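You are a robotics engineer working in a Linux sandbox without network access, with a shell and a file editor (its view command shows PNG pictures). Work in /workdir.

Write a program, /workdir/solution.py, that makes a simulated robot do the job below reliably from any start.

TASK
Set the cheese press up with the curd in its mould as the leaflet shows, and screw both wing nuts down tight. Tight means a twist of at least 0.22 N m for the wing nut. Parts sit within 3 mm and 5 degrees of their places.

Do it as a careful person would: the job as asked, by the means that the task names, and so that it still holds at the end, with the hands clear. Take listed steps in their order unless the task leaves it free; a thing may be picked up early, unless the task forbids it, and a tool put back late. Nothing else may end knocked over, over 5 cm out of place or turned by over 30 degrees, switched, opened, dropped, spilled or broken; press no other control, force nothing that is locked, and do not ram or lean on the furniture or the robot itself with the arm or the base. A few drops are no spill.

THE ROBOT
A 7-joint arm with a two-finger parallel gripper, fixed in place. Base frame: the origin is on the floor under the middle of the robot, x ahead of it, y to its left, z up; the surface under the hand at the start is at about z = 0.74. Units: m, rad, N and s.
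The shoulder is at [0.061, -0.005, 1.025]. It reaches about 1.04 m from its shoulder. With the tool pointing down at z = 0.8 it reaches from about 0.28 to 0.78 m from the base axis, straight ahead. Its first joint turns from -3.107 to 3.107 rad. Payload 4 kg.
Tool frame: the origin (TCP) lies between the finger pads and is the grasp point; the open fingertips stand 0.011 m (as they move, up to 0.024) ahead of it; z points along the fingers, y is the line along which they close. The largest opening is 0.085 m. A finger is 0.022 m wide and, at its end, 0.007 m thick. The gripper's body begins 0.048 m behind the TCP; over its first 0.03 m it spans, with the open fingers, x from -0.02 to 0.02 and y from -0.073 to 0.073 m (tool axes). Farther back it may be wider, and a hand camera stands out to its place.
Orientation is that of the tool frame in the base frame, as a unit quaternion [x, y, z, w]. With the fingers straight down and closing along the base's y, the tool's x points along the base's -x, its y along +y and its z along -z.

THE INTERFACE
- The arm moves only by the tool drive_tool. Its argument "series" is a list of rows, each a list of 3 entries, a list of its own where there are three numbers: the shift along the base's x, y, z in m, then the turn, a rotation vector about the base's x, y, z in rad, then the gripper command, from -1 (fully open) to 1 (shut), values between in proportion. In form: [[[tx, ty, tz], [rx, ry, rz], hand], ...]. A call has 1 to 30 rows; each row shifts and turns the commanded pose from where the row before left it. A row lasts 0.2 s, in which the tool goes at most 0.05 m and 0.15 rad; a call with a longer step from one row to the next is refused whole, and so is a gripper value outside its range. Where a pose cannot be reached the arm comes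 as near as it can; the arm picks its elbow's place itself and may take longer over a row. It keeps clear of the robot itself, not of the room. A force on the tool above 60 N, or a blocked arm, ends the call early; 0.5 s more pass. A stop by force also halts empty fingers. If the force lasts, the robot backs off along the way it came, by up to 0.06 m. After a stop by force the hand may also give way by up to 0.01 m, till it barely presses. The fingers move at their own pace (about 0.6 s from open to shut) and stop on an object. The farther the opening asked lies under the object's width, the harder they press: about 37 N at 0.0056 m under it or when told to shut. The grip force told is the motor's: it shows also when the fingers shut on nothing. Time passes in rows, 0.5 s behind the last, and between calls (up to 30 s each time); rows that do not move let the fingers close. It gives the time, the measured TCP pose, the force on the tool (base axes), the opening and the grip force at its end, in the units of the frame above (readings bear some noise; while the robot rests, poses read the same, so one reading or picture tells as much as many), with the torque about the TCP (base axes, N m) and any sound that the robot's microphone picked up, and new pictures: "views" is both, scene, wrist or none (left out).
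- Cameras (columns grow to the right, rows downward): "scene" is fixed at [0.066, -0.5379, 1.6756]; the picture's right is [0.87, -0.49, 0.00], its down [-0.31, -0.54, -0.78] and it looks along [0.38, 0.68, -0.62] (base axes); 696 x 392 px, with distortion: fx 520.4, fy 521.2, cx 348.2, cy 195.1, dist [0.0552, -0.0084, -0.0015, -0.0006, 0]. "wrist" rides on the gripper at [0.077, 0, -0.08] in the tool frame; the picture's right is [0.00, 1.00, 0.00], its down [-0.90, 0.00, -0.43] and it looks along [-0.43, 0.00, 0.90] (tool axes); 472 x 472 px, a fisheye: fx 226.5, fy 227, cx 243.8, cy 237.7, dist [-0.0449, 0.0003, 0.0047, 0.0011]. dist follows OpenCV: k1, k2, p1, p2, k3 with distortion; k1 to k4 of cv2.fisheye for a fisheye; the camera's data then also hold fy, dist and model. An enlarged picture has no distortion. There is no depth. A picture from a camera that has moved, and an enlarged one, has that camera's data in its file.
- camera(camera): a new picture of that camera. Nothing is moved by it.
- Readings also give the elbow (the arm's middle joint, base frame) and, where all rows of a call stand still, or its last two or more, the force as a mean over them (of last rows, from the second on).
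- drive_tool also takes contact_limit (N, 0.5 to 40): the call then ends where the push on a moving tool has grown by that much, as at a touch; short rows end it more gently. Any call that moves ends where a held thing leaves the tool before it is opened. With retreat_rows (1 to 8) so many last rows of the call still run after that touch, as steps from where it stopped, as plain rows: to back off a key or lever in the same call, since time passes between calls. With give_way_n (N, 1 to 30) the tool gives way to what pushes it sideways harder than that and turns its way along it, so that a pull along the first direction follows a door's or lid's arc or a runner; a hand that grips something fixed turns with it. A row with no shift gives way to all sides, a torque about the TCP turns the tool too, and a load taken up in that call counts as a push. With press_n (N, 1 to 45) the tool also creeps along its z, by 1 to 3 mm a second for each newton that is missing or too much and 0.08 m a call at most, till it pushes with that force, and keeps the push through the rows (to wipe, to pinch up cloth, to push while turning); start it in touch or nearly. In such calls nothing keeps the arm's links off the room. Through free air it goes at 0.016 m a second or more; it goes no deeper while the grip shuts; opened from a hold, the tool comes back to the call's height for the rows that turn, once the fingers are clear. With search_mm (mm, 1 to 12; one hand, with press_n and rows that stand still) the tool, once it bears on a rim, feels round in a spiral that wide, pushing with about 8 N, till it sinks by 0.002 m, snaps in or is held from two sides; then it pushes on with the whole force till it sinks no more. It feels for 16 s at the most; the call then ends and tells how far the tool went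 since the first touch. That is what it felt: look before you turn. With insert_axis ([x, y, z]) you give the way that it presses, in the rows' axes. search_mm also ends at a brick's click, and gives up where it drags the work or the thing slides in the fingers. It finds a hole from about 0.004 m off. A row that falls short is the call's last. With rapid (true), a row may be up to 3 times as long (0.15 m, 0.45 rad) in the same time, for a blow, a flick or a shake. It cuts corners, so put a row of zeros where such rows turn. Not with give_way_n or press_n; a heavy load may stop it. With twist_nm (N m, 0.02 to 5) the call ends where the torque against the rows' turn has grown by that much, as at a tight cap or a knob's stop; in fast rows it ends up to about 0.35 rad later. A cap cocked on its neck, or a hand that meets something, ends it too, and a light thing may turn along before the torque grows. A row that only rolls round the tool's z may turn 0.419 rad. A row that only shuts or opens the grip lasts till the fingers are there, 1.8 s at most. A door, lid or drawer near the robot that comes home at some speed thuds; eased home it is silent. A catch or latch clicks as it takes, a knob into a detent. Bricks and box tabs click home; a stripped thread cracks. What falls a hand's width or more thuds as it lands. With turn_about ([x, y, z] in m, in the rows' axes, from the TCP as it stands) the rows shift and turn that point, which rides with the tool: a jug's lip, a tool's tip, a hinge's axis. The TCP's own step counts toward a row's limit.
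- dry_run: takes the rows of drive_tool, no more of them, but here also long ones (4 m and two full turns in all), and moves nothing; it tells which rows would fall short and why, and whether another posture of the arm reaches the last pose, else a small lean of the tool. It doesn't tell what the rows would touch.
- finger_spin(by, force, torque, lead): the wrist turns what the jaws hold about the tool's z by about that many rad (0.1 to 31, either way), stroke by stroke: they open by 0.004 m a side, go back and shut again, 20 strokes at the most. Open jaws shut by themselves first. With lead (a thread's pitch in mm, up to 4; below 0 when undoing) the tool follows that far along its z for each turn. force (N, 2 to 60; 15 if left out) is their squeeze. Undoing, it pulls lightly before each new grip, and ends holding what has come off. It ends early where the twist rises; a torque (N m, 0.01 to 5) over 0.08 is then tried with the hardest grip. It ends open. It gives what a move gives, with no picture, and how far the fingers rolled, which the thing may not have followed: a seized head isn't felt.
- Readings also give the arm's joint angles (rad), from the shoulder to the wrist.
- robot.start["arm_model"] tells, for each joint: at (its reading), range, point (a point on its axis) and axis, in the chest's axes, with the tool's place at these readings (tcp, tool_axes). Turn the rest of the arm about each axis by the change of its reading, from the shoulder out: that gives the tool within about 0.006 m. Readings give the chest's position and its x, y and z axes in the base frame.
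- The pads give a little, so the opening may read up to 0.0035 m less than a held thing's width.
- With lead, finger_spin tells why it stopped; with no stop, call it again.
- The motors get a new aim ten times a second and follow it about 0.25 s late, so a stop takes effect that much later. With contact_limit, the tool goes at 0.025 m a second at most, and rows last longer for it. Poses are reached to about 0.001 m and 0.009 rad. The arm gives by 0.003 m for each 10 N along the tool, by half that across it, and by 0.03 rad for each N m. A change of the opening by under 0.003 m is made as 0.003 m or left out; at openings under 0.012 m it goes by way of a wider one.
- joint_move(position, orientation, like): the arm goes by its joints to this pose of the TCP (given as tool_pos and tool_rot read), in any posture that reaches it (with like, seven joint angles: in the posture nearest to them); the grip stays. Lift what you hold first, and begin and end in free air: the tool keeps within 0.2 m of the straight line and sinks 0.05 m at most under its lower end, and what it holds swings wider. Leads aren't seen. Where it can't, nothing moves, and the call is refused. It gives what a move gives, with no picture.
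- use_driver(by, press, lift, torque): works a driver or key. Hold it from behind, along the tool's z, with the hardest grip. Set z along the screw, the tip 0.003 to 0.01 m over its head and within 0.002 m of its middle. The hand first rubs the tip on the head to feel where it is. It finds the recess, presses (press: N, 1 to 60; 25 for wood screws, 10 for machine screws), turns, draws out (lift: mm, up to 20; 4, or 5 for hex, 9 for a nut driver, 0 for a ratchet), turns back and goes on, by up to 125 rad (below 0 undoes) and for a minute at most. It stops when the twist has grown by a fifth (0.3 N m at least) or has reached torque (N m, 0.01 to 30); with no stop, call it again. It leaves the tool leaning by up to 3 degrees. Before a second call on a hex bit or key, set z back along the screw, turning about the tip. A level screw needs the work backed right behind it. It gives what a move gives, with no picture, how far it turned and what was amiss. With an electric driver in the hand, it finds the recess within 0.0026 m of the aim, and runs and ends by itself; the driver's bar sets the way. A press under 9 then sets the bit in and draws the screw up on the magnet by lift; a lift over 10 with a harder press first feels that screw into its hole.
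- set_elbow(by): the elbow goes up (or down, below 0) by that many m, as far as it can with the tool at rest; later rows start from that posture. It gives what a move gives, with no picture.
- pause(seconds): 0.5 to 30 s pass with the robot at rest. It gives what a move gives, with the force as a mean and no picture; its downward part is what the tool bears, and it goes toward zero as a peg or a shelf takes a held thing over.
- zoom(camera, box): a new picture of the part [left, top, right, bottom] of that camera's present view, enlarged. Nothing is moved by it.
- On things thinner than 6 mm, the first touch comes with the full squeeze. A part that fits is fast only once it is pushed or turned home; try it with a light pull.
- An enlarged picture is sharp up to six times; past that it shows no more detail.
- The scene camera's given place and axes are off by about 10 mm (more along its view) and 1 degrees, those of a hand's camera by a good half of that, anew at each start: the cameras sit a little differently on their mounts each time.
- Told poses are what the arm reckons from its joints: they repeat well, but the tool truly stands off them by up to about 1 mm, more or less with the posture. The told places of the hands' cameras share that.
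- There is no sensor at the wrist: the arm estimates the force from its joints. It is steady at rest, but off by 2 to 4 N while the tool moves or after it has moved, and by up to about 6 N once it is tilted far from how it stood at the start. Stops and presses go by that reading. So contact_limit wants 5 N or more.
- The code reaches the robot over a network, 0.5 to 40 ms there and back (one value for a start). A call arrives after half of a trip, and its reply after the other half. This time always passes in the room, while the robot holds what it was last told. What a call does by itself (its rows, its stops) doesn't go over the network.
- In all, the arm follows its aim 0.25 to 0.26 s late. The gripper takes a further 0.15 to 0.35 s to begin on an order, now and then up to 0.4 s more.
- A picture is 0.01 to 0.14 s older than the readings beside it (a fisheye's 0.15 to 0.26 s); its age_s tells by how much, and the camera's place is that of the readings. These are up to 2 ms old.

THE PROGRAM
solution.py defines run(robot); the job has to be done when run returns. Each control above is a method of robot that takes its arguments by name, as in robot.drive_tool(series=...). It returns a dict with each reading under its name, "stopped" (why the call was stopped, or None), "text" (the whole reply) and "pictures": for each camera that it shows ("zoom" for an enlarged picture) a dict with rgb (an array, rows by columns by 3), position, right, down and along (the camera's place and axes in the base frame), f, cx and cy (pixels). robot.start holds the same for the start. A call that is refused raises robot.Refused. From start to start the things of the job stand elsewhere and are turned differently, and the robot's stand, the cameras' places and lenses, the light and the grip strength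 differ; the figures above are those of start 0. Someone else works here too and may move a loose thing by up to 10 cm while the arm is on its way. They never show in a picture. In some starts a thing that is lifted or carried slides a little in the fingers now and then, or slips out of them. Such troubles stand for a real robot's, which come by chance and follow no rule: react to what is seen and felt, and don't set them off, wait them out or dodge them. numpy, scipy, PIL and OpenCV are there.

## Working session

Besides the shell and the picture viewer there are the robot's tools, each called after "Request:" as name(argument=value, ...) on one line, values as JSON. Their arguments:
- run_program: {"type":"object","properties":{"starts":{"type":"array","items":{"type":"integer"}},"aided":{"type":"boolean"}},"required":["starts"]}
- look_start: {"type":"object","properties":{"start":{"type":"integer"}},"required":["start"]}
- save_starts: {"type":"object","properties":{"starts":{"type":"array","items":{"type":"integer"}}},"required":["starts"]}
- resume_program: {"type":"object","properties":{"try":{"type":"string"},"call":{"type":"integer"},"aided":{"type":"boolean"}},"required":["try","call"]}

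Start 0 reads:
time: 0.0
tool_pos: [0.4431, 0.2154, 1.0163]
tool_rot: [-0.001, 1.0, -0.001, 0.0]
wrist_force: [0.0, 0.0, 0.0]
wrist_torque: [0.0, 0.0, 0.0]
width: 0.0853
gripper_force: 0.1
joint angles: [0.105, 0.403, -0.593, 1.524, 0.23, 1.285, 2.417]
elbow: [0.2219, 0.0109, 1.413]
chest position: [0.0001, 0.0001, 1.025]
chest axes: [[1.0, 0.0004, 0.0], [-0.0004, 1.0, 0.0], [0.0, 0.0, 1.0]]
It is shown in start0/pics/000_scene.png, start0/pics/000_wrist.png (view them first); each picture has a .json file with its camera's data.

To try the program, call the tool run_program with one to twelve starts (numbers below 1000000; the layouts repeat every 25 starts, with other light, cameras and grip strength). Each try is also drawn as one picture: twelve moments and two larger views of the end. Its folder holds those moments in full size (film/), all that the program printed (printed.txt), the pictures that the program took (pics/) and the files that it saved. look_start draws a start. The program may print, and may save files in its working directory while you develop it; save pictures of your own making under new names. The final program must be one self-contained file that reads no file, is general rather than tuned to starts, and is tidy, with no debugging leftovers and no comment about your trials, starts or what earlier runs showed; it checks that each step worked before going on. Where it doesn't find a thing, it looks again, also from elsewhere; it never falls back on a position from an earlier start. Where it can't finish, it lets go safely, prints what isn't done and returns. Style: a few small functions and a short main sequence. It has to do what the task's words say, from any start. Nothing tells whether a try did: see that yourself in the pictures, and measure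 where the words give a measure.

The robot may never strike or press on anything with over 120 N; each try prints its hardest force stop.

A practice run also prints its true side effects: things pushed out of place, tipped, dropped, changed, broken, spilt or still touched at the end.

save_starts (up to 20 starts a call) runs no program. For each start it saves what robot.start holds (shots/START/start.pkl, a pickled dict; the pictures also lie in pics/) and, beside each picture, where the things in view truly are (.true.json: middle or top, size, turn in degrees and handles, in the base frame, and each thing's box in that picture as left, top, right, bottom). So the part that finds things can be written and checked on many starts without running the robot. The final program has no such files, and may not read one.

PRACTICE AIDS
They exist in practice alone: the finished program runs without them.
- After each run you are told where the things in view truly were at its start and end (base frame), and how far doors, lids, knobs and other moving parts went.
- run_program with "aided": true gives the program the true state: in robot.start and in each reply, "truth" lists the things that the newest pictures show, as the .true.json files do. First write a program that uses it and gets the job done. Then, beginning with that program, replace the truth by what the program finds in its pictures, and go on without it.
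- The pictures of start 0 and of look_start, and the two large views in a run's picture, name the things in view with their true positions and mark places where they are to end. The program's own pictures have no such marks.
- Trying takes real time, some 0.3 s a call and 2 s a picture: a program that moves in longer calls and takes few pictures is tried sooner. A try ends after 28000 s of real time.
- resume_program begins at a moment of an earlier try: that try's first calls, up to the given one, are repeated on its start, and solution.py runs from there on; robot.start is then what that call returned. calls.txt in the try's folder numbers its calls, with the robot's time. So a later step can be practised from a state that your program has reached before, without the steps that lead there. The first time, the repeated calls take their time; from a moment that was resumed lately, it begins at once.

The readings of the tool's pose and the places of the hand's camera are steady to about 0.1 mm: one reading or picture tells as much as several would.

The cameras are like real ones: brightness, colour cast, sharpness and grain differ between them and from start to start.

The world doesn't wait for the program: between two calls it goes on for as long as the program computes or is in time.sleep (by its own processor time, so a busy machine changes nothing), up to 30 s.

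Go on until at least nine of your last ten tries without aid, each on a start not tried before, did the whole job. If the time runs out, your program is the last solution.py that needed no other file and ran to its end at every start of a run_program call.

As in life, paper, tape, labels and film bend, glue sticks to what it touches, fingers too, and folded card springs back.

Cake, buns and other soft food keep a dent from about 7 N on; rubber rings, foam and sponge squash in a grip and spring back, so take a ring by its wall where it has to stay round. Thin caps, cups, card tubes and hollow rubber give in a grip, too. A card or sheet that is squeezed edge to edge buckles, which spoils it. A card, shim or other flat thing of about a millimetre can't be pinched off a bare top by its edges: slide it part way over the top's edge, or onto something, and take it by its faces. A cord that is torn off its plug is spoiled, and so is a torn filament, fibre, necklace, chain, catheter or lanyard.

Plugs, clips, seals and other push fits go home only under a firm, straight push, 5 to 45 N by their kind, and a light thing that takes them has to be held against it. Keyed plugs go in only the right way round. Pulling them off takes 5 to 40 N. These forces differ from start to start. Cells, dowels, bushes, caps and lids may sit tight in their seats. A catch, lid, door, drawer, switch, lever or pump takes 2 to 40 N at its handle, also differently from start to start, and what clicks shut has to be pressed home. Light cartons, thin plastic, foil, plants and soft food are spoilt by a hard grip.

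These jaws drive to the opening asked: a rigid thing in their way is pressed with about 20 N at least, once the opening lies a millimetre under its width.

```bash
cd /workdir; ls -laR . | head -50; cat start0/pics/*.json; nproc; free -g; python3 -c "import cv2, scipy, numpy; print(cv2.__version__, scipy.__version__, numpy.__version__)"; pip list 2>/dev/null
```

```text
.:
total 16
drwxr-xr-x  4 agent agent 4096 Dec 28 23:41 .
drwxr-xr-x 22 root  root  4096 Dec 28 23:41 ..
drwxr-xr-x  2 agent agent 4096 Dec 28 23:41 pics
drwxr-xr-x  3 agent agent 4096 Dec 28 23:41 start0

./pics:
total 8
drwxr-xr-x 2 agent agent 4096 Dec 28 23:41 .
drwxr-xr-x 4 agent agent 4096 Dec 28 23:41 ..

./start0:
total 12
drwxr-xr-x 3 agent agent 4096 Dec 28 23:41 .
drwxr-xr-x 4 agent agent 4096 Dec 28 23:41 ..
drwxr-xr-x 2 agent agent 4096 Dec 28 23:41 pics

./start0/pics:
total 720
drwxr-xr-x 2 agent agent   4096 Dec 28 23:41 .
drwxr-xr-x 3 agent agent   4096 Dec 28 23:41 ..
-rw-r--r-- 1 agent agent    276 Jan  1  1970 000_scene.json
-rw-r--r-- 1 agent agent 371657 Jan  1  1970 000_scene.png
-rw-r--r-- 1 agent agent    273 Jan  1  1970 000_wrist.json
-rw-r--r-- 1 agent agent 347346 Jan  1  1970 000_wrist.png
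{"position": [0.066, -0.5379, 1.6756], "right": [0.8711, -0.491, 0.0], "down": [-0.3062, -0.5433, -0.7817], "along": [0.3838, 0.681, -0.6236], "f": 520.4, "cx": 348.2, "cy": 195.1, "fy": 521.2, "dist": [0.0552, -0.0084, -0.0015, -0.0006, 0], "model": "radial", "age_s": 0.111}{"position": [0.3664, 0.2153, 1.0975], "right": [-0.0009, 1.0, -0.0021], "down": [0.9031, 0.0017, 0.4294], "along": [0.4294, -0.0015, -0.9031], "f": 226.5, "cx": 243.8, "cy": 237.7, "fy": 227.0, "dist": [-0.0449, 0.0003, 0.0047, 0.0011], "model": "fisheye", "age_s": 0.249}2
               total        used        free      shared  buff/cache   available
Mem:               3           0           3           0           0           3
Swap:              0           0           0
4.12.0 1.16.1 2.3.5
```

View /workdir/start0/pics/000_scene.png

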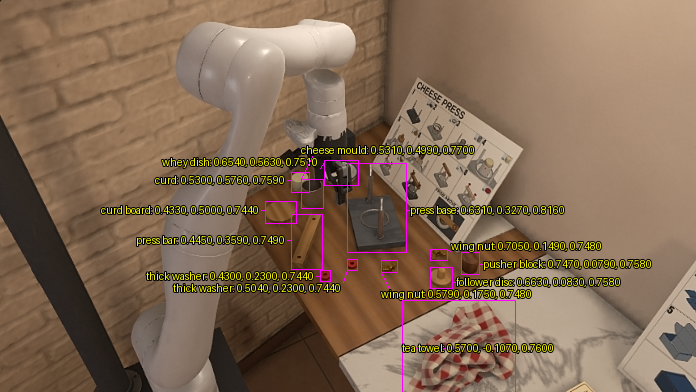

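View /workdir/start0/pics/000_wrist.png

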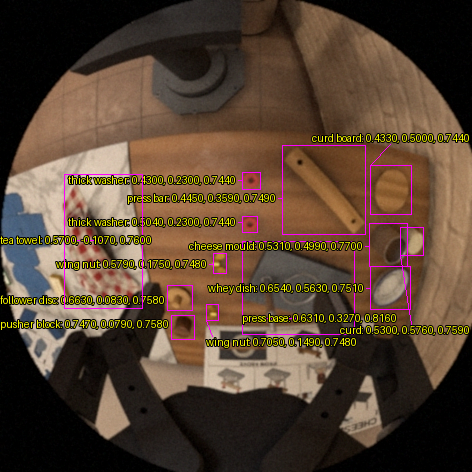

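Request:
save_starts(starts=[0,1,2,3,4,5,6,7,8,9,10,11,12])

```text
shots/0: start.pkl, pics/000_scene.true.json, pics/000_wrist.true.json
shots/1: start.pkl, pics/000_scene.true.json, pics/000_wrist.true.json
shots/2: start.pkl, pics/000_scene.true.json, pics/000_wrist.true.json
shots/3: start.pkl, pics/000_scene.true.json, pics/000_wrist.true.json
shots/4: start.pkl, pics/000_scene.true.json, pics/000_wrist.true.json
shots/5: start.pkl, pics/000_scene.true.json, pics/000_wrist.true.json
shots/6: start.pkl, pics/000_scene.true.json, pics/000_wrist.true.json
shots/7: start.pkl, pics/000_scene.true.json, pics/000_wrist.true.json
shots/8: start.pkl, pics/000_scene.true.json, pics/000_wrist.true.json
shots/9: start.pkl, pics/000_scene.true.json, pics/000_wrist.true.json
shots/10: start.pkl, pics/000_scene.true.json, pics/000_wrist.true.json
shots/11: start.pkl, pics/000_scene.true.json, pics/000_wrist.true.json
shots/12: start.pkl, pics/000_scene.true.json, pics/000_wrist.true.json
```

```bash
cd /workdir; cat > solution.py <<'E'
import numpy as np, cv2
def run(robot):
    print(robot.start.keys())
    for k,v in robot.start.items():
        if k!='pictures': print(k, v)
    r=robot.zoom(camera='scene', box=[370,70,530,250])
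    print(r['text'])
    print({k:v for k,v in r['pictures']['zoom'].items() if k!='rgb'}, r['pictures']['zoom']['rgb'].shape)
    robot.zoom(camera='scene', box=[400,70,490,150])
    robot.zoom(camera='scene', box=[440,110,530,190])
    robot.zoom(camera='scene', box=[375,130,465,210])
    robot.zoom(camera='scene', box=[415,170,505,250])
    robot.zoom(camera='scene', box=[330,150,430,260])
    robot.zoom(camera='scene', box=[250,150,370,290])
    robot.zoom(camera='scene', box=[370,230,490,300])
    robot.zoom(camera='wrist', box=[160,260,240,340])
    robot.zoom(camera='wrist', box=[230,230,370,370])
    robot.zoom(camera='wrist', box=[350,190,450,320])
E
```

```text
(no output)
```

Request:
run_program(starts=[0], aided=true)

```text
start 0: the program ran to its end; ended at 0 s after 11 calls; force stops 0; side effects: none; picture: runs/002_start0/film.png
truly, at the start (base frame, m): press base middle [0.631, 0.327, 0.816], turned 69.0 degrees; whey dish middle [0.654, 0.563, 0.751], turned 24.0 degrees; cheese mould middle [0.531, 0.499, 0.77], turned 93.0 degrees; curd middle [0.53, 0.576, 0.759], turned 83.0 degrees; follower disc middle [0.663, 0.083, 0.758], turned -93.0 degrees; pusher block middle [0.747, 0.079, 0.758], turned 134.0 degrees; press bar middle [0.445, 0.359, 0.749], turned -131.0 degrees; thick washer middle [0.504, 0.23, 0.744], turned 14.0 degrees; thick washer middle [0.43, 0.23, 0.744], turned -140.0 degrees; wing nut middle [0.705, 0.149, 0.748], turned -6.0 degrees; wing nut middle [0.579, 0.175, 0.748], turned -180.0 degrees; curd board middle [0.433, 0.5, 0.744], turned 90.0 degrees; tea towel middle [0.57, -0.107, 0.76], its own corners [[0.41, -0.119, 0.741], [0.56, -0.169, 0.741], [0.665, -0.022, 0.741], [0.613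, -0.061, 0.768]], 20% lying open
truly, at the end (base frame, m): press base middle [0.631, 0.327, 0.816], turned 69.0 degrees; whey dish middle [0.654, 0.563, 0.751], turned 24.0 degrees; cheese mould middle [0.531, 0.499, 0.77], turned 93.0 degrees; curd middle [0.53, 0.576, 0.759], turned 83.0 degrees; follower disc middle [0.663, 0.083, 0.758], turned -93.0 degrees; pusher block middle [0.747, 0.079, 0.758], turned 134.0 degrees; press bar middle [0.445, 0.359, 0.749], turned -131.0 degrees; thick washer middle [0.504, 0.23, 0.744], turned 14.0 degrees; thick washer middle [0.43, 0.23, 0.744], turned -140.0 degrees; wing nut middle [0.705, 0.149, 0.748], turned -6.0 degrees; wing nut middle [0.579, 0.175, 0.748], turned -180.0 degrees; curd board middle [0.433, 0.5, 0.744], turned 90.0 degrees; tea towel middle [0.57, -0.107, 0.76], its own corners [[0.41, -0.119, 0.741], [0.56, -0.169, 0.741], [0.665, -0.022, 0.741], [0.613, -0.061, 0.768]], 20% lying open
0.663, 0.083, 0.758], 'size': [0.051, 0.051, 0.036], 'yaw': -93.0, 'tilt': 0, 'foot_top_z': [0.74, 0.776]}, {'name': 'pusher block', 'centre': [0.747, 0.079, 0.758], 'size': [0.04, 0.04, 0.036], 'yaw': 134.0, 'tilt': 0, 'foot_top_z': [0.74, 0.776]}, {'name': 'press bar', 'centre': [0.445, 0.359, 0.749], 'size': [0.184, 0.03, 0.018], 'yaw': -131.0, 'tilt': 0, 'foot_top_z': [0.74, 0.758]}, {'name': 'thick washer', 'centre': [0.504, 0.23, 0.744], 'size': [0.025, 0.025, 0.008], 'yaw': 14.0, 'tilt': 0, 'foot_top_z': [0.74, 0.748]}, {'name': 'thick washer', 'centre': [0.43, 0.23, 0.744], 'size': [0.025, 0.025, 0.008], 'yaw': -140.0, 'tilt': 0, 'foot_top_z': [0.74, 0.748]}, {'name': 'wing nut', 'centre': [0.705, 0.149, 0.748], 'size': [0.042, 0.017, 0.023], 'yaw': -6.0, 'tilt': 90, 'foot_top_z': [0.74, 0.757]}, {'name':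 'wing nut', 'centre': [0.579, 0.175, 0.748], 'size': [0.042, 0.017, 0.023], 'yaw': -180.0, 'tilt': 90, 'foot_top_z': [0.74, 0.757]}, {'name': 'curd board', 'centre': [0.433, 0.5, 0.744], 'size': [0.086, 0.086, 0.008], 'yaw': 90.0, 'tilt': 0, 'foot_top_z': [0.74, 0.748]}, {'name': 'tea towel', 'centre': [0.57, -0.107, 0.76], 'corners': [[0.41, -0.119, 0.741], [0.451, -0.171, 0.748], [0.69, -0.108, 0.753], [0.706, -0.025, 0.744]], 'top_z': 0.802, 'own_corners': [[0.41, -0.119, 0.741], [0.56, -0.169, 0.741], [0.665, -0.022, 0.741], [0.613, -0.061, 0.768]], 'lies_open': 0.2}]
arm_model {'at': [0.10437, 0.40317, -0.59271, 1.52437, 0.23126, 1.28543, 2.41676], 'range': [[-3.05433, 3.05433], [-2.19911, 2.19911], [-3.05433, 3.05433], [0.03491, 2.53073], [-3.05433, 3.05433], [-2.04204, 2.04204], [-3.05433, 3.05433]], 'point': [[0.06, 0.0, -0.1284], [0.0606, -0.0053, 0.0], [0.1433, -0.0031, 0.1935], [0.2216, 0.0104, 0.3884], [0.3674, 0.148, 0.3309], [0.4434, 0.2155, 0.301], [0.4432, 0.2154, 0.1336]], 'axis': [[0.0, 0.0, 1.0], [-0.1042, 0.9946, 0.0], [-0.3902, -0.0409, -0.9198], [-0.5974, 0.7714, 0.2192], [-0.7179, -0.6362, 0.2824], [-0.6634, 0.7483, -0.0007], [0.0002, 0.0012, 1.0]], 'slides': [False, False, False, False, False, False, False], 'tcp': [0.4432, 0.2153, -0.0085], 'tool_axes': [[-1.0, -0.0006, 0.0002], [-0.0006, 1.0, -0.0012], [-0.0002, -0.0012, -1.0]]}
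2.17 times; it has an f, cx and cy of its own
{'position': array([ 0.066 , -0.5379,  1.6756]), 'right': array([ 0.8711, -0.491 ,  0.    ]), 'down': array([-0.3062, -0.5433, -0.7817]), 'along': array([ 0.3838,  0.681 , -0.6236]), 'f': 1131.0, 'cx': 128.0, 'cy': 270.2, 'age_s': 0.085} (390, 696, 3)
```

```bash
cd /workdir; ls -R runs/002_start0; cat runs/002_start0/printed.txt | head -c 7000; echo; cat shots/0/pics/000_scene.true.json; ls shots/0/pics
```

```text
runs/002_start0:
calls.txt
film
film.png
pics
printed.txt
solution.py

runs/002_start0/film:
00_0s.png
01_0s.png
02_0s.png
03_0s.png
04_0s.png
05_0s.png
06_0s.png
07_0s.png
08_0s.png
09_0s.png
10_0s.png
11_0s.png

runs/002_start0/pics:
000_scene.json
000_scene.png
000_wrist.json
000_wrist.png
001_zoom.json
001_zoom.png
002_zoom.json
002_zoom.png
003_zoom.json
003_zoom.png
004_zoom.json
004_zoom.png
005_zoom.json
005_zoom.png
006_zoom.json
006_zoom.png
007_zoom.json
007_zoom.png
008_zoom.json
008_zoom.png
009_zoom.json
009_zoom.png
010_zoom.json
010_zoom.png
011_zoom.json
011_zoom.png
dict_keys(['stopped', 'text', 'time', 'tool_pos', 'tool_rot', 'wrist_force', 'wrist_torque', 'width', 'gripper_force', 'joint angles', 'elbow', 'chest position', 'chest axes', 'truth', 'pictures', 'arm_model'])
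stopped None
text time: 0.0
tool_pos: [0.4431, 0.2154, 1.0163]
tool_rot: [-0.001, 1.0, -0.001, 0.0]
wrist_force: [0.0, 0.0, 0.0]
wrist_torque: [0.0, 0.0, 0.0]
width: 0.0853
gripper_force: 0.1
joint angles: [0.105, 0.403, -0.593, 1.524, 0.23, 1.285, 2.417]
elbow: [0.2219, 0.0109, 1.413]
chest position: [0.0001, 0.0001, 1.025]
chest axes: [[1.0, 0.0004, 0.0], [-0.0004, 1.0, 0.0], [0.0, 0.0, 1.0]]
time 0.0
tool_pos [0.4431, 0.2154, 1.0163]
tool_rot [-0.001, 1.0, -0.001, 0.0]
wrist_force [0.0, 0.0, 0.0]
wrist_torque [0.0, 0.0, 0.0]
width 0.0853
gripper_force 0.1
joint angles [0.105, 0.403, -0.593, 1.524, 0.23, 1.285, 2.417]
elbow [0.2219, 0.0109, 1.413]
chest position [0.0001, 0.0001, 1.025]
chest axes [[1.0, 0.0004, 0.0], [-0.0004, 1.0, 0.0], [0.0, 0.0, 1.0]]
truth [{'name': 'press base', 'centre': [0.631, 0.327, 0.816], 'size': [0.19, 0.124, 0.152], 'yaw': 69.0, 'tilt': 0, 'foot_top_z': [0.74, 0.892]}, {'name': 'whey dish', 'centre': [0.654, 0.563, 0.751], 'size': [0.108, 0.108, 0.022], 'yaw': 24.0, 'tilt': 0, 'foot_top_z': [0.74, 0.762]}, {'name': 'cheese mould', 'centre': [0.531, 0.499, 0.77], 'size': [0.057, 0.057, 0.06], 'yaw': 93.0, 'tilt': 0, 'foot_top_z': [0.74, 0.8]}, {'name': 'curd', 'centre': [0.53, 0.576, 0.759], 'size': [0.049, 0.049, 0.038], 'yaw': 83.0, 'tilt': 0, 'foot_top_z': [0.74, 0.778]}, {'name': 'follower disc', 'centre': [0.663, 0.083, 0.758], 'size': [0.051, 0.051, 0.036], 'yaw': -93.0, 'tilt': 0, 'foot_top_z': [0.74, 0.776]}, {'name': 'pusher block', 'centre': [0.747, 0.079, 0.758], 'size': [0.04, 0.04, 0.036], 'yaw': 134.0, 'tilt': 0, 'foot_top_z': [0.74, 0.776]}, {'name': 'press bar', 'centre': [0.445, 0.359, 0.749], 'size': [0.184, 0.03, 0.018], 'yaw': -131.0, 'tilt': 0, 'foot_top_z': [0.74, 0.758]}, {'name': 'thick washer', 'centre': [0.504, 0.23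, 0.744], 'size': [0.025, 0.025, 0.008], 'yaw': 14.0, 'tilt': 0, 'foot_top_z': [0.74, 0.748]}, {'name': 'thick washer', 'centre': [0.43, 0.23, 0.744], 'size': [0.025, 0.025, 0.008], 'yaw': -140.0, 'tilt': 0, 'foot_top_z': [0.74, 0.748]}, {'name': 'wing nut', 'centre': [0.705, 0.149, 0.748], 'size': [0.042, 0.017, 0.023], 'yaw': -6.0, 'tilt': 90, 'foot_top_z': [0.74, 0.757]}, {'name': 'wing nut', 'centre': [0.579, 0.175, 0.748], 'size': [0.042, 0.017, 0.023], 'yaw': -180.0, 'tilt': 90, 'foot_top_z': [0.74, 0.757]}, {'name': 'curd board', 'centre': [0.433, 0.5, 0.744], 'size': [0.086, 0.086, 0.008], 'yaw': 90.0, 'tilt': 0, 'foot_top_z': [0.74, 0.748]}, {'name': 'tea towel', 'centre': [0.57, -0.107, 0.76], 'corners': [[0.41, -0.119, 0.741], [0.451, -0.171, 0.748], [0.69, -0.108, 0.753], [0.706, -0.025, 0.744]], 'top_z': 0.802, 'own_corners': [[0.41, -0.119, 0.741], [0.56, -0.169, 0.741], [0.665, -0.022, 0.741], [0.613, -0.061, 0.768]], 'lies_open': 0.2}]
arm_model {'at': [0.10437, 0.40317, -0.59271, 1.52437, 0.23126, 1.28543, 2.41676], 'range': [[-3.05433, 3.05433], [-2.19911, 2.19911], [-3.05433, 3.05433], [0.03491, 2.53073], [-3.05433, 3.05433], [-2.04204, 2.04204], [-3.05433, 3.05433]], 'point': [[0.06, 0.0, -0.1284], [0.0606, -0.0053, 0.0], [0.1433, -0.0031, 0.1935], [0.2216, 0.0104, 0.3884], [0.3674, 0.148, 0.3309], [0.4434, 0.2155, 0.301], [0.4432, 0.2154, 0.1336]], 'axis': [[0.0, 0.0, 1.0], [-0.1042, 0.9946, 0.0], [-0.3902, -0.0409, -0.9198], [-0.5974, 0.7714, 0.2192], [-0.7179, -0.6362, 0.2824], [-0.6634, 0.7483, -0.0007], [0.0002, 0.0012, 1.0]], 'slides': [False, False, False, False, False, False, False], 'tcp': [0.4432, 0.2153, -0.0085], 'tool_axes': [[-1.0, -0.0006, 0.0002], [-0.0006, 1.0, -0.0012], [-0.0002, -0.0012, -1.0]]}
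2.17 times; it has an f, cx and cy of its own
{'position': array([ 0.066 , -0.5379,  1.6756]), 'right': array([ 0.8711, -0.491 ,  0.    ]), 'down': array([-0.3062, -0.5433, -0.7817]), 'along': array([ 0.3838,  0.681 , -0.6236]), 'f': 1131.0, 'cx': 128.0, 'cy': 270.2, 'age_s': 0.085} (390, 696, 3)

{"time_s": 0.0, "things": [{"name": "press base", "centre": [0.631, 0.327, 0.816], "size": [0.19, 0.124, 0.152], "yaw": 69.0, "tilt": 0, "foot_top_z": [0.74, 0.892], "box": [347, 163, 406, 252]}, {"name": "whey dish", "centre": [0.654, 0.563, 0.751], "size": [0.108, 0.108, 0.022], "yaw": 24.0, "tilt": 0, "foot_top_z": [0.74, 0.762], "box": [324, 160, 358, 185]}, {"name": "cheese mould", "centre": [0.531, 0.499, 0.77], "size": [0.057, 0.057, 0.06], "yaw": 93.0, "tilt": 0, "foot_top_z": [0.74, 0.8], "box": [301, 179, 323, 208]}, {"name": "curd", "centre": [0.53, 0.576, 0.759], "size": [0.049, 0.049, 0.038], "yaw": 83.0, "tilt": 0, "foot_top_z": [0.74, 0.778], "box": [291, 172, 309, 192]}, {"name": "follower disc", "centre": [0.663, 0.083, 0.758], "size": [0.051, 0.051, 0.036], "yaw": -93.0, "tilt": 0, "foot_top_z": [0.74, 0.776], "box": [430, 267, 452, 288]}, {"name": "pusher block", "centre": [0.747, 0.079, 0.758], "size": [0.04, 0.04, 0.036], "yaw": 134.0, "tilt": 0, "foot_top_z": [0.74, 0.776], "box": [461, 252, 479, 274]}, {"name": "press bar", "centre": [0.445, 0.359, 0.749], "size": [0.184, 0.03, 0.018], "yaw": -131.0, "tilt": 0, "foot_top_z": [0.74, 0.758], "box": [291, 214, 322, 269]}, {"name": "thick washer", "centre": [0.504, 0.23, 0.744], "size": [0.025, 0.025, 0.008], "yaw": 14.0, "tilt": 0, "foot_top_z": [0.74, 0.748], "box": [347, 259, 357, 270]}, {"name": "thick washer", "centre": [0.43, 0.23, 0.744], "size": [0.025, 0.025, 0.008], "yaw": -140.0, "tilt": 0, "foot_top_z":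 [0.74, 0.748], "box": [320, 270, 330, 281]}, {"name": "wing nut", "centre": [0.705, 0.149, 0.748], "size": [0.042, 0.017, 0.023], "yaw": -6.0, "tilt": 90, "foot_top_z": [0.74, 0.757], "box": [430, 249, 447, 260]}, {"name": "wing nut", "centre": [0.579, 0.175, 0.748], "size": [0.042, 0.017, 0.023], "yaw": -180.0, "tilt": 90, "foot_top_z": [0.74, 0.757], "box": [381, 260, 397, 272]}, {"name": "curd board", "centre": [0.433, 0.5, 0.744], "size": [0.086, 0.086, 0.008], "yaw": 90.0, "tilt": 0, "foot_top_z": [0.74, 0.748], "box": [265, 201, 296, 223]}, {"name": "tea towel", "centre": [0.57, -0.107, 0.76], "corners": [[0.41, -0.119, 0.741], [0.451, -0.171, 0.748], [0.69, -0.108, 0.753], [0.706, -0.025, 0.744]], "top_z": 0.802, "own_corners": [[0.41, -0.119, 0.741], [0.56, -0.169, 0.741], [0.665, -0.022, 0.741], [0.613, -0.061, 0.768]], "lies_open": 0.2, "box": [402, 300, 515, 394]}]}000_scene.json
000_scene.png
000_scene.true.json
000_wrist.json
000_wrist.png
000_wrist.true.json
```

View /workdir/runs/002_start0/film.png

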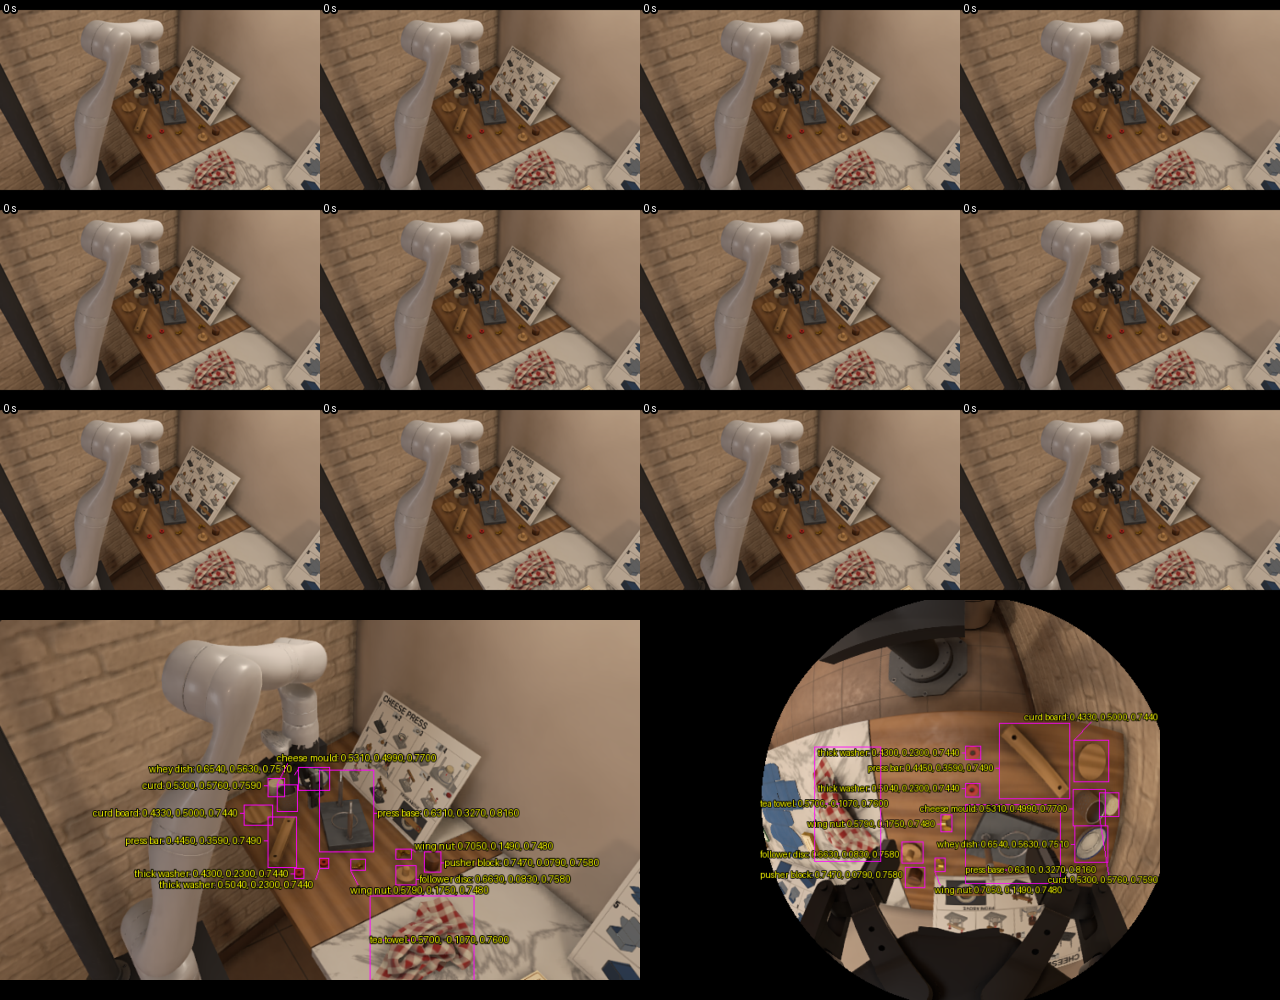

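```bash
cd /workdir; cat > mont.py <<'E'
import sys, cv2, numpy as np
def mont(files, cols, out, scale=1.0):
    ims=[cv2.imread(f) if isinstance(f,str) else f for f in files]
    if scale!=1: ims=[cv2.resize(i,None,fx=scale,fy=scale,interpolation=cv2.INTER_AREA if scale<1 else cv2.INTER_CUBIC) for i in ims]
    h=max(i.shape[0] for i in ims); w=max(i.shape[1] for i in ims)
    rows=(len(ims)+cols-1)//cols
    M=np.zeros((rows*h,cols*w,3),np.uint8)
    for k,i in enumerate(ims):
        M[k//cols*h:k//cols*h+i.shape[0],k%cols*w:k%cols*w+i.shape[1]]=i
    cv2.imwrite(out,M)
if __name__=='__main__':
    mont(sys.argv[4:],int(sys.argv[2]),sys.argv[1],float(sys.argv[3]))
E
P=runs/002_start0/pics; python3 mont.py /tmp/a.png 2 1.3 $P/00[2-5]_zoom.png;  python3 mont.py /tmp/b.png 3 1 $P/00[6-9]_zoom.png $P/01[01]_zoom.png
```

```text
(no output)
```

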